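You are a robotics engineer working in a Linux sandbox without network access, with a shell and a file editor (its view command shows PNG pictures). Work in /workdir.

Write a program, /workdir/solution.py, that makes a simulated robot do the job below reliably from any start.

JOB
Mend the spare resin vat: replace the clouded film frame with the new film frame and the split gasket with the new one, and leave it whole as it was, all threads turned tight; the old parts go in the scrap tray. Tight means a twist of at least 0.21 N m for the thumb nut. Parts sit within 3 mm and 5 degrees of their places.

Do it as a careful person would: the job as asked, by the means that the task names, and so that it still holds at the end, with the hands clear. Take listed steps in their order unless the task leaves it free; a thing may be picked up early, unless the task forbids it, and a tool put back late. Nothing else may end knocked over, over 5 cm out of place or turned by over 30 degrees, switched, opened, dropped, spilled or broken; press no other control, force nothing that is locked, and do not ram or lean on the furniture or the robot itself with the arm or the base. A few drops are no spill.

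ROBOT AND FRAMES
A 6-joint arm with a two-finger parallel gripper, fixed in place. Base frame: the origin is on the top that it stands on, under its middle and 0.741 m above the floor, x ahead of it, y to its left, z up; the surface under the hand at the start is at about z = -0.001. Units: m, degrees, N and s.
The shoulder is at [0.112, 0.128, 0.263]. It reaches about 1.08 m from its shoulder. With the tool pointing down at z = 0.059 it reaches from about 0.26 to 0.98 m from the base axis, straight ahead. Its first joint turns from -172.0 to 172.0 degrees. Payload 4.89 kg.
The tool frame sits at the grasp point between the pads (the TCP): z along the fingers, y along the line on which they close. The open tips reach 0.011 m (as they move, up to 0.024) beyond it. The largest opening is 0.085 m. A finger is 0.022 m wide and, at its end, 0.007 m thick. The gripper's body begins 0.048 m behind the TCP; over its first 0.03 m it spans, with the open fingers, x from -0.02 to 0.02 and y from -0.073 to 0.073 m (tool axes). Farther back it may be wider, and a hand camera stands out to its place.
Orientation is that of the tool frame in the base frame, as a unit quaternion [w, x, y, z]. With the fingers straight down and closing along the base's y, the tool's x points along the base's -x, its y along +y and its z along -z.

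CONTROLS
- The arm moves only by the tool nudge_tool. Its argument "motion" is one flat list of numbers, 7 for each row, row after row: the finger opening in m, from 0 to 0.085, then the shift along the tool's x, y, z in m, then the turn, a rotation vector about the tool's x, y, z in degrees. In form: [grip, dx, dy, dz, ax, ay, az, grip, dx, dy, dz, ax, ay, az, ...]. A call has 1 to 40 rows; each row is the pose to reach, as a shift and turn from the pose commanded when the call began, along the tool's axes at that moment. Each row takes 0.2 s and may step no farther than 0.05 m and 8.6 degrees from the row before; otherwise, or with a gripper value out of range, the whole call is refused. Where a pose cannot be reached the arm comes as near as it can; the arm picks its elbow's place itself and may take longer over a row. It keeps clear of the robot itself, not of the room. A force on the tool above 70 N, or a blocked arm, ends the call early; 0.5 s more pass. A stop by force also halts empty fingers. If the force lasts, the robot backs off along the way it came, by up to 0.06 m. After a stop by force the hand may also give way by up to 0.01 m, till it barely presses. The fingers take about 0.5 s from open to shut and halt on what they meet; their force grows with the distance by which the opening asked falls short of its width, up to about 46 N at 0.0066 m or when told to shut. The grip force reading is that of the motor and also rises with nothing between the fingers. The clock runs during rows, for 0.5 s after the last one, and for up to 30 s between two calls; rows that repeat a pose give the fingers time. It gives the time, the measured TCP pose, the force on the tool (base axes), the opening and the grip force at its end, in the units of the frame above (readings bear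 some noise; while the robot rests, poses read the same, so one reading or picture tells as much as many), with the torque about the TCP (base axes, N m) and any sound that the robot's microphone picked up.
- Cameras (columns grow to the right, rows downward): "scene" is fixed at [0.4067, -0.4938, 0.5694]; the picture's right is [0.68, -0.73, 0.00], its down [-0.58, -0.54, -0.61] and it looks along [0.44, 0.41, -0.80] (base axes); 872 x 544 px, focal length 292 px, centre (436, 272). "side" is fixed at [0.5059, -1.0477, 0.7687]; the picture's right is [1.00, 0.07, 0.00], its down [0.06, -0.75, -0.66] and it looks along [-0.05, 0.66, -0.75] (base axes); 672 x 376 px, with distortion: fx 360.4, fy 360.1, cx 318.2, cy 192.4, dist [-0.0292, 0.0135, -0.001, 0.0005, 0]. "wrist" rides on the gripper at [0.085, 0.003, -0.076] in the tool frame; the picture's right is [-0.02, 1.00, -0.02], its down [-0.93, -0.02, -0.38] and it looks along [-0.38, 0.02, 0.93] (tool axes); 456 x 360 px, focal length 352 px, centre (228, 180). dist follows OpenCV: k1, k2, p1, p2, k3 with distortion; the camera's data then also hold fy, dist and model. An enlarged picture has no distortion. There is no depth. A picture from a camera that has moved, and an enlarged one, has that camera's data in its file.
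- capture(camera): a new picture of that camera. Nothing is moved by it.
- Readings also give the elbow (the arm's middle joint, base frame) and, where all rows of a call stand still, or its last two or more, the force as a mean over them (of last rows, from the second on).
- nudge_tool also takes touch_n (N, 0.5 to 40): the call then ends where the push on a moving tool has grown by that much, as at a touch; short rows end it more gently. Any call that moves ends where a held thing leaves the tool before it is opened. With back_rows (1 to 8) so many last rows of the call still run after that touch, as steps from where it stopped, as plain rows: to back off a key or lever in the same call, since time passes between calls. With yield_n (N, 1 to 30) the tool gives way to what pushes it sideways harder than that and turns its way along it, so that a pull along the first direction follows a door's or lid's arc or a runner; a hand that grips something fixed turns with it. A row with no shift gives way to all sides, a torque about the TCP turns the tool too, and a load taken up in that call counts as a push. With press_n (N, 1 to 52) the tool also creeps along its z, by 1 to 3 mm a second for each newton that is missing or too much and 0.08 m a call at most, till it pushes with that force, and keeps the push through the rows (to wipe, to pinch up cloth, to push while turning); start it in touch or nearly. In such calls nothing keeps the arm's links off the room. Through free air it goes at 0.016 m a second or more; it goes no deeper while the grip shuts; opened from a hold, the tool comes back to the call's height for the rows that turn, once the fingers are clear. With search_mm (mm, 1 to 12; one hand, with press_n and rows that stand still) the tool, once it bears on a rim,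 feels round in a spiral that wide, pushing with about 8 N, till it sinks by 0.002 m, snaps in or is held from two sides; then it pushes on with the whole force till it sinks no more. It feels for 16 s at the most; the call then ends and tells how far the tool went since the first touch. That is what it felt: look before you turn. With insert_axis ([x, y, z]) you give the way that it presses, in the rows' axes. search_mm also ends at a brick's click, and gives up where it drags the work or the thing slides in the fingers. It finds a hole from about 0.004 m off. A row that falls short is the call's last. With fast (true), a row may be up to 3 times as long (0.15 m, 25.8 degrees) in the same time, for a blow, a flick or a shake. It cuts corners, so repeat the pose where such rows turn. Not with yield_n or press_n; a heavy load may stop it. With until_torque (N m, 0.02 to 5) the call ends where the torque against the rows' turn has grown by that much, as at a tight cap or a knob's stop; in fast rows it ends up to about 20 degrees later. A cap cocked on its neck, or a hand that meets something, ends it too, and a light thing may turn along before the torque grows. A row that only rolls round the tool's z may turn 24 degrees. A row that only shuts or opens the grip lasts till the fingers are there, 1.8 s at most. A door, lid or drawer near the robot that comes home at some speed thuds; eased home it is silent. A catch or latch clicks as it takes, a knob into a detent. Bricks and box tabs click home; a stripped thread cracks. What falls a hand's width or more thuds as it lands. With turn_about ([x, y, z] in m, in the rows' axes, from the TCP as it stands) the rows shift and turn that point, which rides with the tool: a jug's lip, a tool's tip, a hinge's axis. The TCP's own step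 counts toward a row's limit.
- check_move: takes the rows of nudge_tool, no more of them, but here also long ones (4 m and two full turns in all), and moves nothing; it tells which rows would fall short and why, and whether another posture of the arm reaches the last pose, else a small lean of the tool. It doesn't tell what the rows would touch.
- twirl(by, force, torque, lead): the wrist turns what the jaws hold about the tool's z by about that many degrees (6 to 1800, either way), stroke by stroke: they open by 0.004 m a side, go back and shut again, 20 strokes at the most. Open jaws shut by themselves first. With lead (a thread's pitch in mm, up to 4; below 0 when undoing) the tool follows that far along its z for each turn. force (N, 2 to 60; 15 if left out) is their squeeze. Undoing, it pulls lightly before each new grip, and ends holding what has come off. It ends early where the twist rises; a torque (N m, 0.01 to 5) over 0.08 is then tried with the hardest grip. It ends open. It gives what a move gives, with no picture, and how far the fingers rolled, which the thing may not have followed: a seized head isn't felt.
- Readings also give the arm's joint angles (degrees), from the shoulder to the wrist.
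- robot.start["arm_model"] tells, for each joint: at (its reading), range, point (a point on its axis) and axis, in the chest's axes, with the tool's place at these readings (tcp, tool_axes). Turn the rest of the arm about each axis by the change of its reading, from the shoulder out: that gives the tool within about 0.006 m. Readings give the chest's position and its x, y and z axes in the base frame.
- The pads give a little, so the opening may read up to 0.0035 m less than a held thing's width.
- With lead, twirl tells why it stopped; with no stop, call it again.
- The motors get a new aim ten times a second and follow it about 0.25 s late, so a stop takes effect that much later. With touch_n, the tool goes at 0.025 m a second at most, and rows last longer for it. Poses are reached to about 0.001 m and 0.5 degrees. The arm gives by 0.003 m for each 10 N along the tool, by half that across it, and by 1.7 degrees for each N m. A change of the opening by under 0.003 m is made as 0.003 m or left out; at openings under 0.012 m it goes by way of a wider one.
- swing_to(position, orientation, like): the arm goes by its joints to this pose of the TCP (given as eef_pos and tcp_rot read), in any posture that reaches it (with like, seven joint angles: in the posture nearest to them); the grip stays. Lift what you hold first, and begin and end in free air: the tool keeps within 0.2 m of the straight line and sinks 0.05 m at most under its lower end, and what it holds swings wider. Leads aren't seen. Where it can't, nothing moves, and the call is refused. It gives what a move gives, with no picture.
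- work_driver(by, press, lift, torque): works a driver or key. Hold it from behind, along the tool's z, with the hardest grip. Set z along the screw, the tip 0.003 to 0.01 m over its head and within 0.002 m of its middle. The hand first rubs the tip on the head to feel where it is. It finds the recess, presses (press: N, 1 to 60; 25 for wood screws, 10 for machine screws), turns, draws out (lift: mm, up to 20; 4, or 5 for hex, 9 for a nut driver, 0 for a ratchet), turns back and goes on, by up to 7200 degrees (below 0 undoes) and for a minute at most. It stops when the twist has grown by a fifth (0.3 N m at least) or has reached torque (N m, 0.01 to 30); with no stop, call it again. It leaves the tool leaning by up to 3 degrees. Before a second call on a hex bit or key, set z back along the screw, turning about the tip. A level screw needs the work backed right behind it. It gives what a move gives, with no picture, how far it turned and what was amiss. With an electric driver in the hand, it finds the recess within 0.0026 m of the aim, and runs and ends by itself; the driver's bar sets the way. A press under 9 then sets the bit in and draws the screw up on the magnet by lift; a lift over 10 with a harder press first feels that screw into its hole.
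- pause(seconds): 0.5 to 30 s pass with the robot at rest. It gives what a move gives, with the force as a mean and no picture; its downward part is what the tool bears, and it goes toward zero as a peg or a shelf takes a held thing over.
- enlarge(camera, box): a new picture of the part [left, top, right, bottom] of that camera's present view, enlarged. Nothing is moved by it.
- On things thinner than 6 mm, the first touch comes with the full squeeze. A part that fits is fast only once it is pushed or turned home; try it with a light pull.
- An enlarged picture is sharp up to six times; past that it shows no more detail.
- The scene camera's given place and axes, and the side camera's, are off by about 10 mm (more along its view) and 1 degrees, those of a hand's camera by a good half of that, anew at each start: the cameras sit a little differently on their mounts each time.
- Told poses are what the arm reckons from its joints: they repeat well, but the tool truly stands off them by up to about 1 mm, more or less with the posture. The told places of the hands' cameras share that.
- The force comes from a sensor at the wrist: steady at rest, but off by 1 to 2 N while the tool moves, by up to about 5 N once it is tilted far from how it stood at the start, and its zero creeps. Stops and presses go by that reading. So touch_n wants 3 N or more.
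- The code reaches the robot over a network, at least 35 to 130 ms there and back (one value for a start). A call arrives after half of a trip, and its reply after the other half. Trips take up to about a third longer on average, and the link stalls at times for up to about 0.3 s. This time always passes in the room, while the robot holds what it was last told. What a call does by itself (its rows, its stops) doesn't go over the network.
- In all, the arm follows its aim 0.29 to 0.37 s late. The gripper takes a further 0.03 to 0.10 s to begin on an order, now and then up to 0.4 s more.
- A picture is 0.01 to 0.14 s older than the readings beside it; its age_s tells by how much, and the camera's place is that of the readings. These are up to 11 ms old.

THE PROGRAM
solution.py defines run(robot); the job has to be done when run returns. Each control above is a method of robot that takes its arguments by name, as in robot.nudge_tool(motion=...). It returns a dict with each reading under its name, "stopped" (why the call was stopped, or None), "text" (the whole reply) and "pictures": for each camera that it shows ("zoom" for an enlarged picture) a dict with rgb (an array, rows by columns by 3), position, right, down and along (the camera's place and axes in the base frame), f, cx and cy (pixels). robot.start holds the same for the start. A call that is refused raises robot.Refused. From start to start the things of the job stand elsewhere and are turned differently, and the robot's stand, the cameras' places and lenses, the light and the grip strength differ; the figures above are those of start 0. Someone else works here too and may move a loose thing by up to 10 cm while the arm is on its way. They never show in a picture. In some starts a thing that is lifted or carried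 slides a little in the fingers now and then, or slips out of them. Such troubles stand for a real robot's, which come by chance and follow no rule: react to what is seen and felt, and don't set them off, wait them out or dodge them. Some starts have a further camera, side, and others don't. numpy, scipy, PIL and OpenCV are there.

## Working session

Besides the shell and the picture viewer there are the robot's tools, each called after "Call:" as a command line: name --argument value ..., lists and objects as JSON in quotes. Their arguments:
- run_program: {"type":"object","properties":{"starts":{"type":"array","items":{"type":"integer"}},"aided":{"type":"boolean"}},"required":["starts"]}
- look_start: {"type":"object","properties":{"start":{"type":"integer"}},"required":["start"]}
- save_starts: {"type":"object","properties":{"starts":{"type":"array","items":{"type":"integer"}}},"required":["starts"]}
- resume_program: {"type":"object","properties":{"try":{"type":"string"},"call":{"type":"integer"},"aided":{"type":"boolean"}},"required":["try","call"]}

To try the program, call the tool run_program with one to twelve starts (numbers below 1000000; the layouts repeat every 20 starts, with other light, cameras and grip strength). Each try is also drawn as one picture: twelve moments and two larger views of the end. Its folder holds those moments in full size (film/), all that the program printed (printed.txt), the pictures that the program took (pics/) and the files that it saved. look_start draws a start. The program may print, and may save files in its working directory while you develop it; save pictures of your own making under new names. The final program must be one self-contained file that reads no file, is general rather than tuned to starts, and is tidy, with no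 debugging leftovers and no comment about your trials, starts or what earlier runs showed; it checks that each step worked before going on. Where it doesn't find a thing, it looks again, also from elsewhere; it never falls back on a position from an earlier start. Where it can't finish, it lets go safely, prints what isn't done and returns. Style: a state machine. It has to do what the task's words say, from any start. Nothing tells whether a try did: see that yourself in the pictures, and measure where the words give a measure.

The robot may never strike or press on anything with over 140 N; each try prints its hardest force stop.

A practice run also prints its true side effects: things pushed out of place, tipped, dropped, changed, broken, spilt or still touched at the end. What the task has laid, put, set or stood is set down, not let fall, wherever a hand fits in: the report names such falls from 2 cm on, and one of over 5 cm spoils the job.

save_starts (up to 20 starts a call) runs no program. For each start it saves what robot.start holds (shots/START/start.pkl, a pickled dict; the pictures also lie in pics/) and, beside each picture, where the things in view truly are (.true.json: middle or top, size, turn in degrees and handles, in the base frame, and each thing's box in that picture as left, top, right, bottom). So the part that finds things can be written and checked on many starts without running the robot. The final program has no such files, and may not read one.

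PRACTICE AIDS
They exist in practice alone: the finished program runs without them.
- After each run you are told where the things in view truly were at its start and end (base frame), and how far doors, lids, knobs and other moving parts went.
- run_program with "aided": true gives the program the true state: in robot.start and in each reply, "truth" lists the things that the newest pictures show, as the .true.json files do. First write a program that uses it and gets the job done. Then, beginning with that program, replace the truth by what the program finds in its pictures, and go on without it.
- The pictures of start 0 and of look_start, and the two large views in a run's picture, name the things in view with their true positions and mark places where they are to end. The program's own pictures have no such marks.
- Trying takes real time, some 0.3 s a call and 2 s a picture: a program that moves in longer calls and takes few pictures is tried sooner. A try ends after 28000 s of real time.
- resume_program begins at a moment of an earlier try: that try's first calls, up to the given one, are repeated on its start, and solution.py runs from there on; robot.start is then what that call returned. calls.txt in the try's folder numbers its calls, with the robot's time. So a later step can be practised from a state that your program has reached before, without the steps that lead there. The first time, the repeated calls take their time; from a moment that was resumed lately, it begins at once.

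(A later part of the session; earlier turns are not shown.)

```bash
cd /workdir && sed -n 420,900p solution.py
```

```text
                + [Solid((0.003,), (CARRIER_TOP, STUD_TOP), (side * STUD_X, 0)) for side in (1, -1)])
TRAY = Shape("green", [Solid((0.128, 0.157), (0, 0.029))])
LEAFLET_WIDTH, LEAFLET_HEIGHT, LEAFLET_SLOPE = 0.42, 0.29, 0.55


# ---------------------------------------------------------------------------- vision

CONTRAST = {"red": (1, -1, 0), "yellow": (0.3, 0.7, -1), "blue": (-1, 0, 1),
            "brown": (-0.2, -0.3, -0.5), "grey": (-0.33, -0.34, -0.33)}
COARSE, FINE = (24, 16, 10, 6, 3, 2), (10, 6, 3, 2)


class View:
    """A picture, balanced so that the table top is white, with the pose of its camera."""

    def __init__(self, picture):
        self.lens = np.array([[picture["f"], 0, picture["cx"] - 0.5],
                              [0, picture.get("fy", picture["f"]), picture["cy"] - 0.5], [0, 0, 1]])
        self.frame = np.eye(4)
        self.frame[:3] = np.array([picture[key] for key in ("right", "down", "along", "position")]).T
        rgb = np.asarray(picture["rgb"], np.float32)
        if picture.get("dist") is not None:
            rgb = cv2.undistort(rgb, self.lens, np.asarray(picture["dist"], float))
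        paleness = rgb.min(axis=2)
        pale = paleness >= 0.8 * np.percentile(paleness, 93)
        self.rgb = rgb / np.maximum(np.median(rgb[pale], axis=0), 1)
        self.valid = np.ones(paleness.shape, np.float32)

    def project(self, points, frame=None):
        rays = apply(inverse(self.frame if frame is None else frame), points) @ self.lens.T
        return np.where(rays[..., 2:] > 0.01, rays[..., :2] / np.maximum(rays[..., 2:], 0.01), -1e4)

    def hide(self, points):
        """Disregard the part of the picture that these points span."""
        pixels = self.project(points)
        pixels = np.round(pixels[np.abs(pixels).max(axis=1) < 1e4]).astype(np.int32)
        if len(pixels):
            cv2.fillConvexPoly(self.valid, cv2.convexHull(pixels), 0)

    def contrast(self, colour):
        if colour == "black":
            return -0.3 * np.log(self.rgb[..., 0] + 0.1)
        if colour == "green":
            return 0.3 * cv2.GaussianBlur(self.mask(colour), (0, 0), 0.7)
        return self.rgb @ np.array(CONTRAST[colour], np.float32)

    def mask(self, colour):
        r, g, b = np.moveaxis(cv2.GaussianBlur(self.rgb, (0, 0), 0.7), 2, 0)
        high, low = np.maximum(r, np.maximum(g, b)), np.minimum(r, np.minimum(g, b))
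        return self.valid * {
            "red": lambda: (r - g > 0.22) & (r > 1.35 * g) | (r - g > 0.13) & (low > 0.7),
            "yellow": lambda: (g - b > 0.25) & (g > 1.5 * b) & (r > 0.95 * g) & (r < 1.5 * g),
            "blue": lambda: np.clip((b - r - 0.15) / 0.2, 0, 1),
            "green": lambda: ndimage.binary_fill_holes((g - r > 0.05) & (g - b > 0.06) & (g > 1.2 * low)),
            "brown": lambda: np.clip(3 - 4 * low, 0, 1) * (high - low < 0.45) * (g < r + 0.02),
            "black": lambda: np.clip(np.log(0.65 / (high + 0.01)) / 1.2, 0, 1),
            "pale": lambda: low,
            "gaudy": lambda: high - low > 0.22,
            "any": lambda: 1}[colour]()


def sample(image, pixels):
    pixels = pixels.astype(np.float32)
    return cv2.remap(image, pixels[..., 0], pixels[..., 1], cv2.INTER_LINEAR)


def grid(centre, radius, cell):
    """A level square of points round a centre; rows run along y and columns along x."""
    steps = cell * np.arange(-int(radius / cell), int(radius / cell) + 1)
    return np.stack(np.meshgrid(steps, steps, [0.0]), axis=-1)[:, :, 0] + centre


def edge_field(image, knee):
    """Two layers that hold the direction of each edge, whichever side is the brighter."""
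    dy, dx = np.gradient(cv2.GaussianBlur(image, (0, 0), 0.7))
    power = dx * dx + dy * dy + knee ** 2
    return [(dx * dx - dy * dy) / power, 2 * dx * dy / power]


def overhead(views, places, colour):
    """Layers that tell what the views show at these places."""
    total, count = 0, 1e-3
    for view in views:
        pixels = view.project(places)
        valid = sample(view.valid, pixels)
        if colour == "grey":
            valid = cv2.erode(valid, np.ones((7, 7)))
            layers = edge_field(sample(view.contrast(colour), pixels), 0.02)
        else:
            layers = [sample(view.mask(colour), pixels)]
        total, count = total + valid * np.array(layers), count + valid
    return total / count


def spot(shape, scale, views, centre, radius):
    """Likely level poses of a shape at the centre's height: (score, pose), the best first."""
    cell = 0.002 if shape.round or shape.colour == "grey" else 0.004
    places = grid(centre, radius + scale * shape.half.max(), cell)
    layers = overhead(views, places + UP * scale * shape.face, shape.colour)
    patch = grid(np.zeros(3), scale * np.linalg.norm(shape.half) + 0.025, cell)
    yaws = [0] if shape.round else np.arange(0, 180, 2 if shape.colour == "grey" else 4)
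    best, best_yaw = np.zeros(places.shape[:2]), np.zeros(places.shape[:2])
    for yaw in yaws:
        depth = shape.depth(apply(yawed(-yaw), patch)[..., :2] / scale)
        inside = np.clip(0.5 + depth / cell, 0, 1)
        if shape.colour == "grey":
            kernels = edge_field(inside, 0.15)
            kernels = np.array(kernels) / np.hypot(*kernels).sum()
        else:
            border = (depth < -0.004) & (depth > -0.02)
            kernels = [inside / inside.sum() - border / border.sum()]
        score = sum(cv2.filter2D(layer, -1, kernel.astype(np.float32), borderType=0)
                    for layer, kernel in zip(layers, kernels))
        best_yaw[score > best] = yaw
        best = np.maximum(best, score)
    peaks = (best > 0.15) & (best == ndimage.maximum_filter(best, int(2 * shape.half.min() / cell)))
    peaks &= np.abs(places - centre).max(axis=2) <= radius
    found = [(best[at], level(places[at], best_yaw[at])) for at in zip(*np.nonzero(peaks))]
    return sorted(found, key=lambda candidate: -candidate[0])[:4]


def match_edges(shape, scale, frame, view, camera, reach):
    """Pair the shape's edge points with the best edge within reach pixels across the outline."""
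    points, normals = shape.edges(apply(inverse(frame), camera[:3, 3]) / scale)

    def pixel(offset):
        return view.project(apply(frame, scale * (points + 0.001 * offset)), camera)
    at = pixel(0)
    along = unit(pixel(np.cross(UP, normals)) - at + 1e-9)
    across = along[:, ::-1] * (-1, 1)
    steps = np.arange(-reach - 1.5, reach + 1.6, 0.5)
    track = at[:, None] + steps[:, None] * across[:, None]
    image = view.contrast(shape.colour)
    profile = np.mean([sample(image, track + k * along[:, None]) for k in (-2, -1, 0, 1, 2)], axis=0)
    fall = profile[:, :-4] + profile[:, 1:-3] - profile[:, 3:-1] - profile[:, 4:]
    steps = steps[2:-2]
    if shape.colour == "grey":
        fall = np.abs(fall)
    before, middle, after = fall[:, :-2], fall[:, 1:-1], fall[:, 2:]
    merit = middle * (middle >= before) * (middle >= after) / (1 + (steps[1:-1] / reach) ** 2)
    pick = np.arange(len(at)), merit.argmax(axis=1)
    bend = np.maximum(2 * middle[pick] - before[pick] - after[pick], 1e-6)
    offset = steps[1:-1][pick[1]] + 0.25 * (after[pick] - before[pick]) / bend
    shown = sample(view.valid, track).min(axis=1) > 0.99
    good = shown & (merit[pick] > 0.07)
    return points[good], (at + offset[:, None] * across)[good], across[good], shown


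def fit(shape, scale, frame, views, free=(), reaches=FINE):
    """Pull a shape's outline onto the edges in the views.

    Its level place and yaw always move; free may add "height", "tilt", "scale", "sides" for
    length and width apart, and "mount" for the error in the cameras' pose. Returns the pose, the
    scale along each axis, that error, and the share of the outline which lies on edges.
    """
    tilt, mount = 5 * ("tilt" in free), "mount" in free
    spread = np.array([0.02, 0.02, 0.01 * ("height" in free), tilt, tilt, 10 * (not shape.round),
                       0.05 * ("scale" in free)] + [0.006 * mount] * 3 + [0.8 * mount] * 3
                      + [0.1 * ("sides" in free)] * 2 + [0])

    def unpack(state):
        change = state * spread
        return (pose(change[:3]) @ frame @ pose(turn=change[3:6]),
                scale + change[6] + change[13:], pose(change[7:10], change[10:13]))

    def misses(state):
        place, size, error = unpack(state)
        return np.concatenate([
            np.sum((view.project(apply(place, size * points), view.frame @ error) - edges) * across, 1)
            for view, (points, edges, across, _) in zip(views, matches)])

    state, active = np.zeros(len(spread)), np.eye(len(spread))[spread > 0]
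    for reach in reaches:
        place, size, error = unpack(state)
        matches = [match_edges(shape, size, place, view, view.frame @ error, reach) for view in views]
        for tolerance in (reach, reach / 2, reach / 4, reach / 4):
            miss = misses(state)
            slope = np.array([(misses(state + 1e-4 * axis) - miss) / 1e-4 for axis in active])
            weighted = slope / (1 + (miss / tolerance) ** 2)
            state -= active.T @ np.linalg.solve(weighted @ slope.T + np.eye(len(active)),
                                                weighted @ miss + active @ state)
    shown = np.concatenate([match[3] for match in matches])
    support = np.sum(np.abs(misses(state)) < 1.2) / max(shown.sum(), 0.5 * len(shown) / len(views))
    return (*unpack(state), support)


def triangulate(views):
    """The places of small marks that two of the views share."""
    marks, places = [], [np.zeros((0, 3))]
    for view in views:
        grey = np.clip(200 * view.rgb.mean(axis=2), 0, 255).astype(np.uint8)
        keys, looks = cv2.SIFT_create(contrastThreshold=0.03).detectAndCompute(grey, np.uint8(view.valid))
        if len(keys) > 5:
            marks.append((view, np.array([key.pt for key in keys]), looks))
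    for (one, spots, looks), (other, other_spots, other_looks) in itertools.combinations(marks, 2):
        pairs = cv2.BFMatcher(crossCheck=True).match(looks, other_looks)
        a, b = spots[[p.queryIdx for p in pairs]], other_spots[[p.trainIdx for p in pairs]]
        found = cv2.triangulatePoints(*[v.lens @ inverse(v.frame)[:3] for v in (one, other)], a.T, b.T)
        found = (found[:3] / found[3]).T
        miss = np.linalg.norm([one.project(found) - a, other.project(found) - b], axis=2).max(axis=0)
        places.append(found[(miss < 1) & [p.distance < 250 for p in pairs]])
    return np.vstack(places)


def leaning_card(points, table, viewer):
    """Points all over the leaflet, a card that leans away from the viewer, from marks on it."""
    count, card = 15, np.zeros((0, 3))
    for yaw in range(0, 360, 2):
        frame = level((*viewer[:2], table), yaw)
        along, away, height = apply(inverse(frame), points).T
        foot = away - LEAFLET_SLOPE * height
        near = (np.abs(foot - np.arange(0.08, 0.6, 0.004)[:, None]) < 0.008)
        on = near[near.sum(axis=1).argmax()]
        if on.sum() > count:
            count, (left, right) = on.sum(), np.percentile(along[on], (2, 98))
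            unseen = np.clip(LEAFLET_WIDTH - (right - left), 0.03, 0.15)
            card = lattice(np.arange(left - unseen, right + unseen, 0.01), [np.median(foot[on])],
                           np.arange(0, LEAFLET_HEIGHT, 0.01))
            card = apply(frame, card + card[:, 2:] * (0, LEAFLET_SLOPE, 0))
    return card


# ---------------------------------------------------------------------------- bench

@dataclass(eq=False)
class Part:
    """A part of the vat. The fingertips go to its hold and close along its y axis."""
    name: str
    shape: Shape
    seat: tuple
    hold: tuple = None
    thickness: float = None
    place: np.ndarray = None


OPEN_FINGER = lattice((-0.03, 0.022), (0.033, 0.09), (-0.03, 0.018))
MAP_CELL = 0.005


class Bench:
    """What is known about the table and the things on it, and the looking that tells it."""

    def __init__(self, robot, arm):
        self.robot, self.arm = robot, arm
        self.mount = inverse(arm.pose) @ View(robot.start["pictures"]["wrist"]).frame
        self.mount_error = np.eye(4)
        self.fixed_cameras = [name for name in ("scene", "side") if name in robot.start["pictures"]]
        self.scale, self.table = 1.02, 0.0
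        self.carrier = Part("carrier", CARRIER, (0, 0, 0))
        self.old_frame = Part("clouded frame", OLD_FRAME, (0, 0, 0.01), (0, TAB_Y, 0.006), 0.005)
        self.new_frame = Part("new frame", NEW_FRAME, (0, 0, 0.01), (0, TAB_Y, 0.006), 0.005)
        tab = (GASKET_TAB_X, TAB_Y, 0.006)
        self.old_gasket = Part("split gasket", OLD_GASKET, (0, 0, 0.013), tab, 0.005)
        self.new_gasket = Part("new gasket", NEW_GASKET, (0, 0, 0.013), tab, 0.005)
        self.body = Part("vat body", BODY, (0, 0, 0.016), (0, WALL_Y, 0.018), 0.0085)
        self.cover = Part("dust cover", COVER, (0, 0, 0.043), (0, 0, 0.0125), 0.014)
        self.nuts = [Part("thumb nut", NUT, (x, 0, 0.049), (0, 0, 0.005), 0.025) for x in (STUD_X, -STUD_X)]
        self.worn, self.spares = [self.old_frame, self.old_gasket], [self.new_frame, self.new_gasket]
        self.stack = [self.carrier, self.old_frame, self.old_gasket, self.body, *self.nuts, self.cover]
        self.parts = self.stack + self.spares
        self.leaflet = np.zeros((0, 3))
        self.tray, self.tray_size = None, np.ones(3)
        self.map = self.open_table = self.from_edge = None

    def seat(self, part, carrier=None):
        """Where a part belongs on the carrier."""
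        return (self.carrier.place if carrier is None else carrier) @ pose(self.scale * np.array(part.seat))

    def set_vat(self, carrier):
        for part in self.stack:
            part.place = self.seat(part, carrier)

    def loosen(self, part):
        """Note that a part no longer lies in the vat or under it."""
        for group in (self.stack, self.spares):
            if part in group:
                group.remove(part)

    def settle_vat(self):
        """A vat with nothing under it stands flat on the table."""
        if not self.trapped():
            self.set_vat(self.flat(self.carrier.place))

    def flat(self, place):
        return level((*place[:2, 3], self.table), yaw_of(place))

    # -- taking pictures

    def picture(self):
        view = View(self.robot.capture(camera="wrist")["pictures"]["wrist"])
        view.frame = view.frame @ self.mount_error
        for side in (1, -1):
            view.hide(apply(self.arm.pose, OPEN_FINGER * (1, side, 1)))
        view.hide(self.leaflet)
        return view

    def aimed(self, tool, target, distance, aside=0.0):
        """The tool, shifted so that its camera has the target in view at this distance."""
        ahead = apply(tool @ self.mount, distance * np.array([aside, -0.1, 1]))
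        return pose(target[:3, 3] - ahead) @ tool

    def look_at(self, target, distance, earlier=()):
        """A picture of a place, taken from elsewhere than the earlier ones."""
        options = []
        for lean, yaw in itertools.product((0, 15, -12, 28), (90, 270, 0, 180)):
            tool = yawed(yaw_of(target) + yaw) @ HAND_DOWN @ pose(turn=(0, lean, 0))
            wanted = self.aimed(tool, target, distance)
            tool = within_reach(wanted)
            cost = (self.arm.strain(tool) + abs(lean) / 15 + 0.5 * (yaw % 180 == 0)
                    + 10 * apart(tool, wanted) / distance + abs(Posture(tool).roll - self.arm.roll) / 300
                    + 3 * sum(apart(tool @ self.mount, view.frame) < 0.12 for view in earlier))
            options.append((cost, tool))
        for _, tool in cheapest(options):
            way = self.arm.route(tool)
            if way:
                self.arm.opening = WIDE_OPEN
                self.arm.follow(way)
                return self.picture()
        raise Setback("there is no place to look from")

    def circle(self, target, stations):
        """Pictures of a place from those stations (roll, lean, distance, aside) that are free."""
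        views = []
        for roll, lean, distance, aside in stations:
            tool = target
            for _ in range(3):
                tool = hanging(tool[:3, 3], roll) @ pose(turn=(0, lean, 0))
                tool = within_reach(self.aimed(tool, target, distance, aside))
            way = self.arm.gap(tool) > 0.025 and Posture(tool).possible and self.arm.route(tool)
            if way:
                self.arm.follow(way)
                views.append(self.picture())
        return views

    def from_afar(self, shape, height):
        """Rough places of a shape in the fixed cameras, the likeliest first."""
        found = []
        for name in self.fixed_cameras:
            view = View(self.robot.capture(camera=name)["pictures"][name])
            found += spot(shape, self.scale, [view], np.array([0.1, 0, self.table + height]), 1.0)
        return [place for _, place in cheapest((-score, place) for score, place in found if score > 0.45)]

    # -- the first look round

    def sight_vat(self):
        """The rough place of the vat's cover, confirmed by the wrist camera."""
        ahead = np.degrees(np.arctan2(self.arm.pose[1, 3], self.arm.pose[0, 3]))
        sweep = [yawed(ahead + turn) @ pose((reach, 0, 0.04))
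                 for turn in (0, 40, -40, 80, -80) for reach in (0.4, 0.75)]
        for guess in self.from_afar(COVER, 0.04)[:3] + sweep:
            try:
                found = spot(COVER, self.scale, [self.look_at(guess, 0.5)], guess[:3, 3], 0.3)
            except Setback:
                continue
            if found and found[0][0] > 0.65:
                return found[0][1]
        raise Setback("the vat is not to be seen")

    def calibrate(self, views):
        """Fit the cover, the parts' size and the wrist camera's true seat to the views."""
        place, scale, error, support = fit(COVER, self.scale, self.cover.place, views,
                                           ("height", "tilt", "scale", "mount"), COARSE)
        if support < 0.7:
            raise Setback("the views of the vat do not agree")
        for view in views:
            view.frame = view.frame @ error
        self.scale, self.mount_error = scale[0], self.mount_error @ error
        self.set_vat(place @ pose(-self.scale * np.array(self.cover.seat)))

    def survey(self):
        cover = self.sight_vat()
        reach = np.clip(apart(cover, pose(SHOULDER)), 0.45, 0.7)
        above = SHOULDER * (1, 1, 0) + reach * outward(cover) + 0.45 * UP
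        rolls = np.arange(-165, 166, 30)[::1 if self.arm.roll < 0 else -1]
        views = []
        for roll in rolls:
            self.arm.travel(hanging(above, roll))
            views.append(self.picture())
        found = spot(COVER, self.scale, views, cover[:3, 3], 0.15)
        if not found:
            raise Setback("the vat is gone")
        self.cover.place = cover = found[0][1]
        views += self.circle(cover, [(roll, lean, 0.46, aside) for roll, lean in ((rolls[-1], 0), (0, 12))
                                     for aside in (0.38, -0.38)])
        self.calibrate(views)
        self.table = self.carrier.place[2, 3]
        marks = triangulate(views)
        marks = marks[(np.abs(marks[:, 2] - self.table - 0.16) < 0.13)
                      & (np.linalg.norm((marks - cover[:3, 3])[:, :2], axis=1) > 0.15)]
        self.leaflet = leaning_card(marks, self.table, cover[:3, 3])
        self.arm.obstacles = cKDTree(np.vstack([STAND.data, self.leaflet]))
        for view in views:
            view.hide(self.leaflet)
        views += self.circle(cover, [(90, 28, 0.23, 0), (75, 0, 0.23, 0), (-90, 28, 0.23, 0), (-105, 0, 0.23, 0)])
        self.calibrate(views)
        for view in views:
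            self.hide(view, self.stack)
        for part in self.spares:
            part.place = fit(part.shape, self.scale, self.sight(part.shape, views), views, ("height",))[0]
        heights = [part.place[2, 3] for part in (self.carrier, *self.spares)]
        self.table = min(np.median(heights), min(heights) + 0.0005)
        for part in self.spares:
            part.place = self.same_way(self.flat(part.place), self.carrier.place)
        self.settle_vat()
        self.tray = self.sight(TRAY, views)
        if not self.match_tray(views):
            self.find_tray()
        self.map_table(views, np.append(above[:2], self.table))

    def sight(self, shape, views):
        """The rough place of a thing that lies on the table."""
        found = spot(shape, self.scale, views, self.flat(self.carrier.place)[:3, 3], 0.6)
        places = [place for score, place in found if score > 0.25] or self.from_afar(shape, 0)
        if not places:
            raise Setback(f"the {shape.colour} thing is not to be seen")
        return places[0]

    def map_table(self, views, centre):
        """Map how far each spot is from the table's edge and from whatever is not a part."""
        self.map = grid(centre, 0.6, MAP_CELL)
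        paleness, seen = [overhead(views, self.map, colour)[0] for colour in ("pale", "any")]
        slope = np.stack(np.gradient(paleness)[::-1], axis=2) * ndimage.minimum_filter(seen, 5)[..., None]
        edges = []
        for yaw in range(360):
            heading = yawed(yaw)[:2, 0]
            out = (self.map - self.carrier.place[:3, 3])[..., :2] @ heading
            steps, cuts = np.histogram(out, np.arange(0.04, 0.5, 0.01), weights=slope @ heading)
            edges.append((steps.min(), cuts[steps.argmin()] - out))
        self.from_edge = cheapest(edges)[0][1]
        free = (paleness > 0.62) | (self.room_from(self.parts, self.map) < 0.025)
        free = ndimage.binary_closing(free, iterations=3) & (self.from_edge > 0.005) & (self.tray_depth(self.map) < 0)
        self.open_table = MAP_CELL * ndimage.distance_transform_edt(free)

    # -- keeping track

    def hide(self, view, parts):
        for part in parts:
            for solid in part.shape.solids:
                view.hide(apply(part.place, self.scale * Shape("", [solid]).points))

    @staticmethod
    def same_way(place, like):
        """The pose of a part that looks alike both ways round, turned as nearly as it can be like another."""
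        return place @ yawed(180 * (abs(wrap(yaw_of(place) - yaw_of(like))) > 90))

    def leaning(self, part):
        """Poses in which a loose part may lean against the bare studs."""
        if part.shape.round or part in self.stack or self.body in self.stack:
            return []
        ridge = raised(self.carrier.place, self.scale * STUD_TOP)
        return [self.same_way(ridge @ yawed(side) @ pose(turn=(slope, 0, 0)) @ pose((0, -slid, 0)), part.place)
                for side in (0, 180) for slope in (22, 33, 44, 55) for slid in (0.005, 0.015, 0.025, 0.035)]

    def match(self, part, views, radius, heights, free=()):
        """The best place of a part in the views near where it was, or None."""
        def a_twin(place):
            return any(apart(place, other.place) < 0.02 for other in self.parts if other is not part and (
                other.shape is part.shape or other not in self.stack and part.shape.colour == "grey"))
        guesses = [(-score, guess) for z in heights
                   for score, guess in spot(part.shape, self.scale, views, np.append(part.place[:2, 3], z), radius)
                   if score > 0.3 and not a_twin(guess)]
        starts = [part.place] + (self.leaning(part) if free else [])
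        for _, guess in cheapest(guesses)[:4]:
            guess = self.same_way(guess, part.place)
            if not free:
                guess = pose(guess[:3, 3] - part.place[:3, 3]) @ part.place @ yawed(
                    0 if part.shape.round else yaw_of(guess) - yaw_of(part.place))
            shifts = (0, 0.007, -0.007) if part is self.body else [0]
            starts += [guess @ pose(shift) for shift in lattice(shifts, shifts, [0])]
        fits = [fit(part.shape, self.scale, start, views, free) for start in starts]
        found = cheapest((-support, place) for place, _, _, support in fits if support > 0.45 and not a_twin(place))
        return found[0][1] if guesses and found else None

    def views_of(self, part, *distances):
        views = []
        for distance in distances:
            views.append(self.look_at(raised(part.place, part.shape.face), distance, views))
            if part in self.spares:
                self.hide(views[-1], self.stack)
            if part is self.body:
                self.hide(views[-1], self.nuts)
```

```bash
cd /workdir && sed -n 900,1300p solution.py
```

```text
                self.hide(views[-1], self.nuts)
        return views

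    def close_views(self, part):
        return self.views_of(part, *2 * [0.22 if part.shape.round else 0.28])

    def find(self, part):
        """Bring a part's place up to date."""
        expected, views = part.place, self.close_views(part)
        aslant = tilt_of(expected) > 0.5 or part in self.stack and self.trapped()
        place = self.search(part, views, 0.03) if aslant else self.match(part, views, 0.03, [expected[2, 3]])
        if place is not None and apart(place, expected) < 0.004:
            part.place = place
        else:
            self.seek(part)

    def seek(self, part):
        """Look from farther off, and from elsewhere, for a part that isn't where it was."""
        expected = part.place
        for distances, radius in (((0.42, 0.42), 0.16), ((0.55, 0.55, 0.55), 0.45)):
            place = self.search(part, self.views_of(part, *distances), radius)
            if place is not None:
                part.place = place
                place = self.search(part, self.close_views(part), 0.03)
            part.place = expected if place is None else place
            if place is not None:
                return
        raise Setback(f"the {part.name} is not to be seen")

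    def search(self, part, views, radius):
        """Like match, for a part that may lie aslant or on top of something."""
        place = self.match(part, views, radius, self.table + np.array([0, 0.016, 0.033, 0.05]), ("height", "tilt"))
        for z in (self.table, self.table + self.scale * part.seat[2]):
            if place is not None and abs(place[2, 3] - z) < 0.0025 and tilt_of(place) < 2 + 6 * part.shape.round:
                return level((*place[:2, 3], z), yaw_of(place))
        return place

    def find_vat(self, spares=()):
        """Find the vat by its topmost big part, and then the spares that may have moved with it."""
        top = [part for part in self.stack if part not in self.nuts][-1]
        self.find(top)
        rigid = top is self.carrier or any(nut in self.stack for nut in self.nuts)
        if self.off_seat(top) > 0.0025 and (rigid or abs((top.place - self.seat(top))[2, 3]) < 0.003):
            self.set_vat(top.place @ pose(-self.scale * np.array(top.seat)))
            self.settle_vat()
        for part in spares:
            self.find(part)

    def off_seat(self, part):
        """How far the worse end of a part is from where it belongs."""
        seat = self.seat(part)
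        ends = lattice([0] if part.shape.round else (STUD_X, -STUD_X), [0], [0])
        return np.linalg.norm(apply(self.same_way(part.place, seat), ends) - apply(seat, ends), axis=1).max()

    def match_tray(self, views):
        """Fit the tray's place and size to the views. Returns whether that worked."""
        for _, guess in spot(TRAY, 1.0, views, self.tray[:3, 3], 0.25)[:1]:
            place, size, _, support = fit(TRAY, 1.0, guess, views, ("sides",), COARSE)
            if support > 0.55:
                self.tray, self.tray_size = place, size
                return True
        return False

    def find_tray(self):
        views = []
        for _ in range(4):
            views.append(self.look_at(self.tray @ yawed(90), 0.48, views))
            if len(views) > 1 and self.match_tray(views):
                return
        raise Setback("the scrap tray is not to be seen")

    # -- room on the table

    def room_from(self, parts, points):
        """How far points lie outside the footprints of the parts."""
        return -self.scale * np.max([
            part.shape.depth(apply(inverse(self.flat(part.place)), points)[..., :2] / self.scale, False)
            for part in parts], axis=0)

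    def room(self, parts, points):
        """How much bare table there is round a grid of points, given the parts that lie there."""
        cells = (points - self.map[0, 0]) / MAP_CELL
        return np.minimum(sample(self.open_table, cells), self.room_from(parts, points))

    def overlaps_vat(self, part):
        return self.room_from([self.carrier], apply(part.place, self.scale * part.shape.points)).min() < 0.001

    def tray_depth(self, points):
        """How far points lie inside the tray's rim."""
        return TRAY.depth((apply(inverse(self.tray), points) / self.tray_size)[..., :2])

    def tray_margin(self, part, place):
        return self.tray_depth(apply(place, self.scale * part.shape.points)).min()

    def in_tray(self, part):
        self.find_tray()
        return self.tray_margin(part, part.place) > 0.003

    def vat_cocked(self):
        """Whether one of the vat's feet is higher than a plate under it would put it."""
        return apply(self.carrier.place, self.scale * FEET)[:, 2].max() > self.table + 1.5 * PLATE_THICKNESS

    def trapped(self):
        """The spare parts that reach under the vat."""
        return [part for part in self.spares if self.overlaps_vat(part)]

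    def check_room(self, place):
        """Look at a spot that should be bare, and take whatever has come there off the map."""
        view = self.look_at(place, 0.42)
        self.hide(view, self.parts)
        strays = ndimage.binary_opening(overhead([view], self.map, "gaudy")[0] > 0.5, np.ones((3, 3)))
        self.open_table = MAP_CELL * ndimage.distance_transform_edt((self.open_table > 0) & ~strays)

    def free_places(self, part, others, margin, turns):
        """Places on the table for a part, as (cost, pose): near, little turned and roomy is best."""
        room = self.room(others, self.map)
        distance = np.linalg.norm(self.map - self.flat(self.carrier.place)[:3, 3], axis=2)
        reach = np.linalg.norm((self.map - SHOULDER)[..., :2], axis=2)
        patch = grid(np.zeros(3), self.scale * np.linalg.norm(part.shape.half), MAP_CELL)
        options = []
        for turn in {*turns, *(-turn for turn in turns)}:
            yaw = yaw_of(part.place) + turn
            footprint = part.shape.depth(apply(yawed(-yaw), patch)[..., :2] / self.scale, False) > 0
            gap = cv2.erode(room, np.uint8(footprint))
            cost = (10 * distance + abs(turn) / 60 + np.interp(gap, (0, 0.008, margin), (8, 100 * margin - 0.8, 0))
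                    + np.interp(reach, (0.2, 0.38, 0.84, 0.92, 1.1), (11, 0, 0, 5, 40))
                    + np.interp(self.from_edge, (0, 0.2), (5 if part.shape.round else 2, 0)))
            cost[gap < 0.002] = np.inf
            best = np.isfinite(cost) & (cost == ndimage.minimum_filter(cost, 7))
            options += [(cost[at], level(self.map[at], yaw)) for at in zip(*np.nonzero(best))]
        return cheapest(options)[:20]


# ---------------------------------------------------------------------------- hand

THREAD_PITCH = 0.001
TIGHT = 0.35  # N m; a margin above the 0.21 that the job asks for
OVERSHOOT = 0.012  # how far below its goal a part is lowered in search of a touch
PEEL_TIME = 15  # s for a worn plate to come away from the part above it


class Hand:
    """Takes, carries, sets down and turns the parts."""

    def __init__(self, arm, bench):
        self.arm, self.bench = arm, bench
        self.held = self.grip = None
        self.tare = 0.0
        self.mishaps = []

    def grips(self, part, holds=None):
        """The ways to hold a part, as (cost, pose of the tool in the part's frame). Its high side is best."""
        x, y, z = part.hold
        yaws, leans = ((0, 90, 180, 270), [0]) if part.shape.round else ((0, 180), (0, 12, -12, 24, 32, 42))
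        options = []
        for hold, yaw, lean in itertools.product(holds or {(x, y, z), (-x, -y, z)}, yaws, leans):
            tip = self.bench.scale * np.array(hold) + UP * 0.011 * np.sin(np.radians(abs(lean)))
            grip = level(tip, yaw) @ HAND_DOWN @ pose(turn=(0, lean, 0)) @ pose(-UP * FINGERTIP)
            options.append((abs(lean) / 10 - 100 * part.place[2, :2] @ hold[:2], grip))
        return options

    def load(self, part, grip):
        return apply(inverse(grip), self.bench.scale * part.shape.points[::2])

    def aloft(self, part, place):
        """A part's pose, level and so high that it passes over the vat even if it sags in the fingers."""
        height = self.bench.table + self.bench.scale * (0.075 + 0.2 * (part.shape.half[0] + part.hold[0]))
        return level((*place[:2, 3], max(height, place[2, 3] + 0.01)), yaw_of(place))

    def way_down(self, part, goal):
        """The poses by which a part nears a place: from above, or sideways under the robot's stand."""
        hover, outline = self.aloft(part, goal), self.bench.scale * part.shape.points
        asides = (pose(0.01 * step * outward(goal)) for step in itertools.count())
        aside = next(shift for shift in asides if STAND.query(apply(shift @ hover, outline))[0].min() > 0.022)
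        if not aside[:3, 3].any():
            return [hover]
        over_rim = (STAND.mins[2] + self.bench.table + TRAY.height) / 2
        under_stand = STAND.mins[2] - 0.01 - self.bench.scale * part.shape.height
        low = raised(goal, (over_rim if part in self.bench.worn else under_stand) - goal[2, 3])
        return [aside @ hover, aside @ low, low]

    def plan(self, part, goals, grips=None, near=None):
        """The grip and the goal, out of (cost, pose) options, that suit the arm best.

        The fingers shun crowded spots and those of earlier mishaps. With near, they should end close to that place.
        """
        def strain(way, grip):
            tool = way[-1] @ grip
            rooms = {bench.room([other], apply(tool, [fingers])).min() for other in others}
            return (sum(np.interp(room, (0, 0.025), (5, 0)) for room in rooms)
                    + 1.5 * sum(apart(tool, mishap) < 0.02 for mishap in self.mishaps)
                    + max(arm.strain(place @ grip, self.load(part, grip)) for place in way))

        def feasible(way, grip):
            first, *further = [place @ grip for place in (*way, raised(way[-1], -OVERSHOOT))]
            return arm.route(first, further=further)
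        arm, bench = self.arm, self.bench
        others = [other for other in bench.parts if other is not part]
        fingers = lattice([0], np.array([1, -1]) * (part.thickness / 2 + 0.008), [FINGERTIP])
        above, way_up = self.aloft(part, part.place), self.way_down(part, part.place) + [part.place]
        grips = [(0, self.grip)] if self.held else cheapest(
            (cost + max(strain(way_up, grip), arm.strain(above @ grip)), grip)
            for cost, grip in grips or self.grips(part))
        ways = [(cost, self.way_down(part, goal) + [goal]) for cost, goal in goals]
        options = [(cost + extra + strain(way, grip) + (0 if near is None else 40 * apart(way[-1] @ grip, near)),
                    grip, way) for cost, grip in grips for extra, way in ways]
        for _, grip, way in cheapest(options)[:30]:
            if (self.held or feasible([above] + way_up, grip)) and feasible(way, grip):
                return grip, way[-1]
        raise Setback(f"there is no way to move the {part.name}")

    def take(self, part, grip, slack=0.003):
        """Close the fingers on a part."""
        arm, tool = self.arm, part.place @ grip
        arm.opening = self.bench.scale * part.thickness + 0.01
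        ready, above = part.place @ pose(0.03 * UP) @ grip, self.aloft(part, part.place) @ grip
        arm.travel(raised(ready, max(0, above[2, 3] - ready[2, 3])))
        arm.go(ready)
        self.tare = arm.force()[2]
        if arm.feel(tool, 6) and arm.pose[2, 3] > tool[2, 3] + slack:
            raise Setback(f"the fingers met something on their way to the {part.name}")
        if abs(arm.grip(0) - self.bench.scale * part.thickness) > 0.003:
            raise Setback(f"the fingers did not get the {part.name}")

    def lift(self, part, grip):
        """Draw a gripped part up. A cocked one is first set level; a worn plate beneath gets time to peel off."""
        arm, bench = self.arm, self.bench
        self.held, self.grip = part, grip
        place, force = arm.aim @ inverse(grip), 10 if part is bench.body else 7
        if tilt_of(place) > 3:
            high_end = apply(place, bench.scale * part.shape.points * (1, 1, 0))[:, 2].max()
            place = level((*place[:2, 3], high_end), yaw_of(place))
            arm.follow(line(arm.aim, place @ grip, 0.005, 2))
        above, *way_out = self.way_down(part, place)[::-1]
        arm.go(raised(arm.aim, 0.0015))
        if part in (bench.body, bench.old_gasket) and bench.old_frame in bench.stack:
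            arm.feel(raised(arm.aim, 0.008), force)
            arm.force(PEEL_TIME)
        if arm.feel(above @ grip, force):
            arm.feel(place @ grip, 10)
            self.held = None
            raise Setback(f"the {part.name} is held fast")
        bench.loosen(part)
        self.slide(way_out)

    def slide(self, way):
        for place in way:
            if self.arm.feel(place @ self.grip, 5):
                raise Setback(f"something is in the way of the {self.held.name}")

    def carry(self, goal):
        hover, *way = self.way_down(self.held, goal)
        self.arm.travel(hover @ self.grip, self.load(self.held, self.grip))
        self.slide(way)
        if not self.holding():
            raise Setback(f"the {self.held.name} slipped out")

    def holding(self):
        return self.held is not None and self.arm.width > 0.5 * self.held.thickness

    def lower(self, goal, force=4):
        """Lower the held part till it bears on something. Returns how far above the goal that is."""
        tool, force = goal @ self.grip, force + 3 * (self.held is self.bench.body)
        if not self.arm.feel(raised(tool, -OVERSHOOT), force, OVERSHOOT + 0.0015):
            raise Setback(f"there is nothing under the {self.held.name}")
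        return self.arm.pose[2, 3] - tool[2, 3]

    def set_down(self, goal):
        """Lay the held part down. One that has sagged in the fingers takes a firmer push to lie flat."""
        self.carry(goal)
        if all(self.lower(goal, force) > (0.024 if self.held in self.bench.worn else 0.014) for force in (4, 9)):
            raise Setback(f"something is in the way of the {self.held.name}")
        self.held.place = goal
        self.let_go()

    def feel_round(self):
        """Let the held part, which bears on a rim, search for its way in."""
        down = [float(value) for value in -self.arm.aim[2, :3]]
        self.arm.follow([self.arm.aim] * 3, press_n=4, search_mm=5, insert_axis=down)

    def insert(self, goal, slack):
        """Lower the held part into its seat, feeling for the way in if it stops short."""
        self.carry(goal)
        for attempt in range(3):
            if attempt:
                self.feel_round()
            if self.lower(goal) < slack:
                self.held.place = goal
                return
        raise Setback(f"the {self.held.name} does not go into its seat")

    def let_go(self):
        """Open the fingers a little and draw them up."""
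        arm, self.held = self.arm, None
        arm.grip(min(WIDE_OPEN, max(arm.opening, arm.width + 0.011)))
        height = self.bench.table + 0.085 * self.bench.scale + FINGERTIP
        arm.go(raised(arm.aim, max(0, height - arm.aim[2, 3])), 0.025)

    def ease(self, part):
        """Wiggle a plate that lies under one of the vat's feet towards the foot's nearest way out."""
        bench, arm = self.bench, self.arm
        bars = part.shape.solids[0]
        feet = apply(inverse(part.place) @ bench.carrier.place, bench.scale * FEET)[:, :2] / bench.scale
        foot = max(feet, key=bars.depth)
        tabs = [(side * part.hold[0], side * TAB_Y, 0.005) for side in (1, -1)]
        tabs = [tab for tab in tabs
                if bench.room_from([bench.carrier], apply(part.place, bench.scale * np.array(tab))) > 0.01]
        if bars.depth(foot) < -0.005 or not tabs:
            return
        way_out = min(SIDES, key=lambda side: bars.depth(foot - 0.004 * side))
        grip, _ = self.plan(part, [(0, part.place)], self.grips(part, tabs))
        self.take(part, grip)
        part.place = raised(arm.aim @ inverse(grip), 0.002)
        for _ in range(10):
            part.place = part.place @ pose((*(0.002 * way_out), 0))
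            arm.follow([part.place @ grip @ yawed(turn) for turn in 2 * (0, 4, 8, 4, 0, -4, -8, -4) + (0,)])

    def drag(self, goal):
        """Tip the vat up on one foot by its body, and slide it to the goal."""
        bench, arm, part = self.bench, self.arm, self.bench.body
        start, seat = bench.flat(bench.carrier.place), pose(bench.scale * np.array(part.seat))
        feet = bench.scale * FEET
        if bench.spares:
            tracks = np.array([apply(at, feet) for at in [start] + line(start, goal, 0.01)])
            feet = feet[np.argsort(-bench.room_from(bench.spares, tracks).min(axis=0))]
        foot = feet[0]
        depth = 0.008 if foot[0] * foot[1] < 0 else part.hold[2]
        hold = (-0.045 * np.sign(foot[0]), -part.hold[1] * np.sign(foot[1]), depth)
        axis = unit(np.cross(hold - foot, UP))
        tip = pose(foot, axis * (16 if bench.trapped() else 3)) @ pose(-foot)
        grips = [(cost + max(arm.strain(at @ tip @ seat @ grip) for at in (start, goal)), grip)
                 for cost, grip in self.grips(part, [hold])]
        grip, _ = self.plan(part, [(0, goal @ seat)], grips)
        self.take(part, grip, 0.007)
        for at in (start, goal):
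            arm.follow(line(arm.aim, at @ tip @ seat @ grip, 0.007, 2))
        for tool in line(arm.aim, goal @ seat @ grip, 0.004, 2):
            if arm.reading["contact_force"][2] < 3:
                arm.follow([tool])
        bench.set_vat(goal)
        self.let_go()

    def swing(self):
        """The ends of the widest roll of the wrist that keeps the hand off the obstacles."""
        rolls = np.linspace(-ROLL_LIMIT, ROLL_LIMIT, 29)
        gaps = np.array([self.arm.gap(self.arm.aim @ yawed(roll - self.arm.roll)) for roll in rolls])
        runs, _ = ndimage.label(gaps >= min(0.012, np.median(gaps) - 0.001))
        return rolls[runs == 1 + np.argmax(np.bincount(runs)[1:])][[0, -1]]

    def regrip(self, nut, roll):
        """Open, roll the wrist and take the nut again."""
        arm, width = self.arm, self.bench.scale * nut.thickness
        arm.grip(width + 0.011)
        arm.roll_to(roll)
        arm.opening = 0
        arm.go(pose((nut.place[:3, 3] - arm.aim[:3, 3]) * (1, 1, 0)) @ arm.aim)
        if abs(arm.width - width) > 0.003:
            raise Setback("the fingers lost the thumb nut")

    def on_thread(self):
        """Tell by a light pull whether the gripped nut is on its thread; a loose one ends clear of its stud."""
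        arm, start = self.arm, self.arm.aim
        for rise in (0.0025, 0.004, 0.006, 0.009):
            arm.go(raised(start, rise))
            if self.tare - arm.force()[2] > 3:
                arm.go(start)
                return True
        return False

    def unscrew(self, nut):
        low, high = self.swing()
        for _ in range(int(12 * 360 / (high - low))):
            if not self.on_thread():
                return
            self.regrip(nut, high)
            self.arm.roll_to(low, THREAD_PITCH)
        raise Setback("the thumb nut does not come off")

    def start_thread(self, nut, goal):
        """Set the held nut on its stud and turn it under a light push till it takes the thread."""
        self.carry(goal)
        arm, (low, high) = self.arm, self.swing()
        for slack in (0.003, 0.003, 0):
            arm.roll_to(max(low, min(arm.roll, high - 120)))
            if self.lower(goal) > slack:
                self.feel_round()
            arm.roll_to(min(high, arm.roll + 120), step=12, press_n=3)
            if self.on_thread():
                nut.place, self.held = arm.pose @ inverse(self.grip), None
                self.bench.stack.append(nut)
                return
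        raise Setback("the thumb nut does not take the thread")

    def screw_down(self, nut):
        low, high = self.swing()
        for _ in range(int(12 * 360 / (high - low))):
            self.regrip(nut, low)
            if self.arm.roll_to(high, THREAD_PITCH, until_torque=0.15) and self.tighten(nut, low, high):
                return
        raise Setback("the thumb nut does not get tight")
```

```bash
cd /workdir && sed -n 1300,1600p solution.py
```

```text
    def tighten(self, nut, low, high):
        """Turn a seated nut in small steps. Returns whether the twist got as high as wanted."""
        self.regrip(nut, low)
        firm = 0
        for roll in np.arange(low + 8, high, 8):
            self.arm.roll_to(roll, THREAD_PITCH, 5)
            firm += self.arm.twist > TIGHT
            if firm == 3:
                return True
        return False


# ---------------------------------------------------------------------------- job

class State(Enum):
    SURVEY = "look the bench over"
    COVER_OFF = "take the cover off"
    FREE_VAT = "stand the vat free"
    FIRST_NUT_OFF = "take the first nut off"
    SECOND_NUT_OFF = "take the second nut off"
    BODY_OFF = "take the body off"
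    SCRAP_GASKET = "scrap the split gasket"
    SCRAP_FRAME = "scrap the clouded frame"
    FRAME_ON = "fit the new frame"
    GASKET_ON = "fit the new gasket"
    BODY_ON = "fit the body"
    FIRST_NUT_ON = "tighten the first nut"
    SECOND_NUT_ON = "tighten the second nut"
    RETURN_VAT = "put the vat back"
    COVER_ON = "fit the cover"
    INSPECT = "check the work"
    RECOVER = "tidy up after a setback"
    MENDED = "the job is done"
    STUCK = "the job cannot be finished"


class Job:
    """The state machine. A step that meets a setback leads to RECOVER, and is then entered again."""

    ATTEMPTS = 5

    def __init__(self, robot):
        self.robot = robot
        self.arm = Arm(robot)
        self.bench = bench = Bench(robot, self.arm)
        self.hand = Hand(self.arm, bench)
        self.home, self.under_vat, self.vain_drags = None, [], 0
        self.steps = {  # what is done in a state, and the state that follows once it has worked
            State.SURVEY: (self.survey, State.COVER_OFF),
            State.COVER_OFF: (partial(self.take_off, bench.cover), State.FREE_VAT),
            State.FREE_VAT: (self.free_vat, State.FIRST_NUT_OFF),
            State.FIRST_NUT_OFF: (partial(self.take_off, bench.nuts[0]), State.SECOND_NUT_OFF),
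            State.SECOND_NUT_OFF: (partial(self.take_off, bench.nuts[1]), State.BODY_OFF),
            State.BODY_OFF: (partial(self.take_off, bench.body), State.SCRAP_GASKET),
            State.SCRAP_GASKET: (partial(self.scrap, bench.old_gasket), State.SCRAP_FRAME),
            State.SCRAP_FRAME: (partial(self.scrap, bench.old_frame), State.FRAME_ON),
            State.FRAME_ON: (partial(self.put_on, bench.new_frame), State.GASKET_ON),
            State.GASKET_ON: (partial(self.put_on, bench.new_gasket), State.BODY_ON),
            State.BODY_ON: (partial(self.put_on, bench.body), State.FIRST_NUT_ON),
            State.FIRST_NUT_ON: (partial(self.screw_on, bench.nuts[0]), State.SECOND_NUT_ON),
            State.SECOND_NUT_ON: (partial(self.screw_on, bench.nuts[1]), State.RETURN_VAT),
            State.RETURN_VAT: (self.return_vat, State.COVER_ON),
            State.COVER_ON: (partial(self.put_on, bench.cover), State.INSPECT),
            State.INSPECT: (self.inspect, State.MENDED)}
        self.pending, self.setbacks = State.SURVEY, []

    def run(self):
        state = self.pending
        while state not in (State.MENDED, State.STUCK):
            state = self.work(state)
        if state is State.MENDED:
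            print("The vat is mended.")
        else:
            self.give_up()

    def work(self, state):
        """Do the work of a state. Returns the next state."""
        try:
            if state is State.RECOVER:
                self.recover()
            else:
                action, following = self.steps[state]
                action()
                self.pending, self.setbacks = following, []
            return self.pending
        except (Setback, self.robot.Refused) as setback:
            self.setbacks.append(setback)
            hopeless = len(self.setbacks) == self.ATTEMPTS or isinstance(setback, DeadEnd)
            return State.STUCK if hopeless else State.RECOVER

    def recover(self):
        """Get the hand empty and clear; a part that is still held is laid elsewhere on the table."""
        bench, hand, part = self.bench, self.hand, self.hand.held
        hand.mishaps.append(self.arm.pose)
        if part and part not in bench.stack:
            part.place = bench.flat(self.arm.pose @ inverse(hand.grip))
        if hand.holding():
            places = [option for option in self.parking(part) if apart(option[1], part.place) > 0.03]
            hand.lift(part, hand.grip)
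            hand.set_down(hand.plan(part, places)[1])
        else:
            hand.let_go()
            if part:
                bench.loosen(part)
                bench.seek(part)

    def give_up(self):
        """Let go safely and tell what is left to do."""
        with suppress(Setback, self.robot.Refused):
            self.recover()
        with suppress(Setback, self.robot.Refused):
            if self.hand.holding():
                self.hand.lower(self.bench.flat(self.arm.aim @ inverse(self.hand.grip)))
                self.hand.let_go()
        undone = itertools.dropwhile(lambda state: state is not self.pending, self.steps)
        print(f"Stopped: {self.setbacks[-1]}. Not done: {', '.join(state.value for state in undone)}.")

    # -- where things can go

    def workable(self, carrier):
        """Whether the arm can turn both nuts of a vat that stands there."""
        return all(min(self.arm.strain(self.hand.aloft(nut, self.bench.seat(nut, carrier)) @ grip)
                       for _, grip in self.hand.grips(nut)) < 1 for nut in self.bench.nuts)

    def work_place(self):
        """Where the vat has to go to be worked on, or None if it can stay."""
        bench = self.bench
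        if not bench.trapped() and self.workable(bench.carrier.place):
            return None
        loose = [part for part in bench.parts if part not in bench.stack]
        places = bench.free_places(bench.carrier, loose, 0.018, (0, 3, 7, 15, 30, 45, 60))
        return next((place for _, place in places if self.workable(place)), None)

    def neighbours(self, part):
        """What a parked part has to keep off: the other parts, the vat's way and a place for its body."""
        bench = self.bench
        others = [other for other in bench.parts if other is not part]
        for place in (self.work_place(), self.home if part is bench.cover else None):
            if place is not None:
                others += [replace(bench.carrier, place=at) for at in line(bench.flat(bench.carrier.place), place)]
        if part is not bench.body and bench.body in bench.stack and bench.spares:
            others += [replace(bench.body, place=place) for _, place in self.parking(bench.body)[:1]]
        return others

    def parked(self, part):
        outline = apply(part.place, self.bench.scale * part.shape.points[None])
        return self.bench.room(self.neighbours(part), outline).min() > 0.002

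    def parking(self, part):
        """Where a part that comes off the vat can go, as (cost, pose)."""
        bench, others = self.bench, self.neighbours(part)
        if part in bench.worn:
            slots = [bench.tray @ yawed(side) @ level((0, 0.0615 * bench.scale, 0.003), turn)
                     for side in (0, 90, 180, 270) for turn in (0, 180)]
            return [(400 * max(0, 0.11 - min(apart(slot, other.place) for other in others))
                     + 300 * max(0, 0.02 - bench.tray_margin(part, slot))
                     + 200 * max(0, 0.1 - STAND.query(opposite[:3, 3])[0]), slot)
                    for slot, opposite in zip(slots, slots[4:] + slots[:4])]
        if part.shape.round:
            return [(cost, place @ yawed(turn)) for cost, place in bench.free_places(part, others, 0.03, [0])
                    for turn in range(0, 360, 45)]
        return bench.free_places(part, others, 0.032, (0, 20, 40, 65, 90))

    # -- the states

    def survey(self):
        self.arm.opening = WIDE_OPEN
        self.arm.rise(0.42)
        self.bench.survey()
        self.under_vat = self.bench.trapped()

    def take_off(self, part):
        """Take a part off the vat and lay it on the table."""
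        bench, hand = self.bench, self.hand
        if self.parked(part):
            return
        for _, place in self.parking(part)[:1]:
            bench.check_room(place)
        if part in bench.stack:
            bench.find_vat()
        if part not in bench.stack or part in bench.nuts:
            bench.find(part)
        if part in bench.nuts:
            grip, _ = hand.plan(part, [(0, part.place)])
            hand.take(part, grip)
            hand.unscrew(part)
            part.place = self.arm.aim @ inverse(grip)
            hand.lift(part, grip)
            _, goal = hand.plan(part, self.parking(part))
        else:
            grip, goal = hand.plan(part, self.parking(part))
            hand.take(part, grip)
            hand.lift(part, grip)
        hand.set_down(goal)

    def free_vat(self):
        """Move the vat off any spare that it stands on, to where the arm can turn both nuts."""
        bench, hand = self.bench, self.hand
        if not self.under_vat and self.workable(bench.carrier.place):
            return
        bench.find_vat(self.under_vat)
        if self.home is None:
            self.home = bench.flat(bench.carrier.place)
        if self.vain_drags or bench.vat_cocked():
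            for part in bench.trapped():
                with suppress(Setback):
                    hand.ease(part)
                hand.let_go()
            bench.find_vat(self.under_vat)
        goal = self.work_place()
        if goal is not None:
            hand.drag(goal)
            bench.find_vat(self.under_vat)
        for part in bench.trapped():
            self.vain_drags += 1
            raise (Setback if self.vain_drags < 2 else DeadEnd)(f"the {part.name} is stuck under the vat")
        if not self.workable(bench.carrier.place):
            raise Setback("the vat is out of reach")

    def scrap(self, part):
        bench, hand = self.bench, self.hand
        if bench.in_tray(part):
            return
        if part in bench.stack:
            bench.find_vat()
        else:
            bench.find(part)
        grip, goal = hand.plan(part, self.parking(part), near=bench.tray)
        hand.take(part, grip)
        hand.lift(part, grip)
        hand.set_down(goal)
        if not bench.in_tray(part):
            raise Setback(f"the {part.name} is not in the tray")

    def fetch(self, part):
        """Pick a loose part up. Returns the pose in which it is to go on the vat."""
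        bench, hand = self.bench, self.hand
        if bench.overlaps_vat(part):
            self.take_off(part)
        bench.find_vat()
        bench.find(part)
        if part.shape.round:
            turns = [(0, turn) for turn in (0, 90, 180, 270)]
        else:
            turns = [(0, 0), (20 if part in (bench.body, bench.cover) else 2, 180)]
        grip, goal = hand.plan(part, [(cost, bench.seat(part) @ yawed(turn)) for cost, turn in turns])
        hand.take(part, grip)
        hand.lift(part, grip)
        return goal

    def put_on(self, part):
        bench = self.bench
        self.hand.insert(self.fetch(part), 0.002 if part is bench.cover else 0.012)
        self.hand.let_go()
        bench.find(part)
        if bench.off_seat(part) > (0.004 if part is bench.cover else 0.008):
            raise Setback(f"the {part.name} is not in its seat")
        bench.stack.append(part)

    def screw_on(self, nut):
        bench, hand = self.bench, self.hand
        if nut in bench.stack:
            bench.find_vat()
            bench.find(nut)
            hand.take(nut, hand.plan(nut, [(0, nut.place)])[0])
        else:
            hand.start_thread(nut, raised(self.fetch(nut), 0.007 * bench.scale))
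        hand.screw_down(nut)
        nut.place = bench.seat(nut)
        hand.let_go()

    def return_vat(self):
        def at_home():
            place = self.bench.carrier.place
            return apart(place, self.home) < 0.035 and abs(wrap(yaw_of(place) - yaw_of(self.home))) < 20
        if self.home is None or at_home():
            return
        self.bench.find_vat()
        self.hand.drag(self.home)
        self.bench.find_vat()
        if not at_home():
            raise Setback("the vat is not back in its place")

    def inspect(self):
        """See that the nuts are down in their seats and the old parts still in the tray; put right what isn't."""
        bench = self.bench
        for nut in bench.nuts:
            bench.find(nut)
            if bench.off_seat(nut) > 0.006:
                bench.loosen(nut)
                self.screw_on(nut)
        for part in bench.worn:
            self.scrap(part)


def run(robot):
    Job(robot).run()
```

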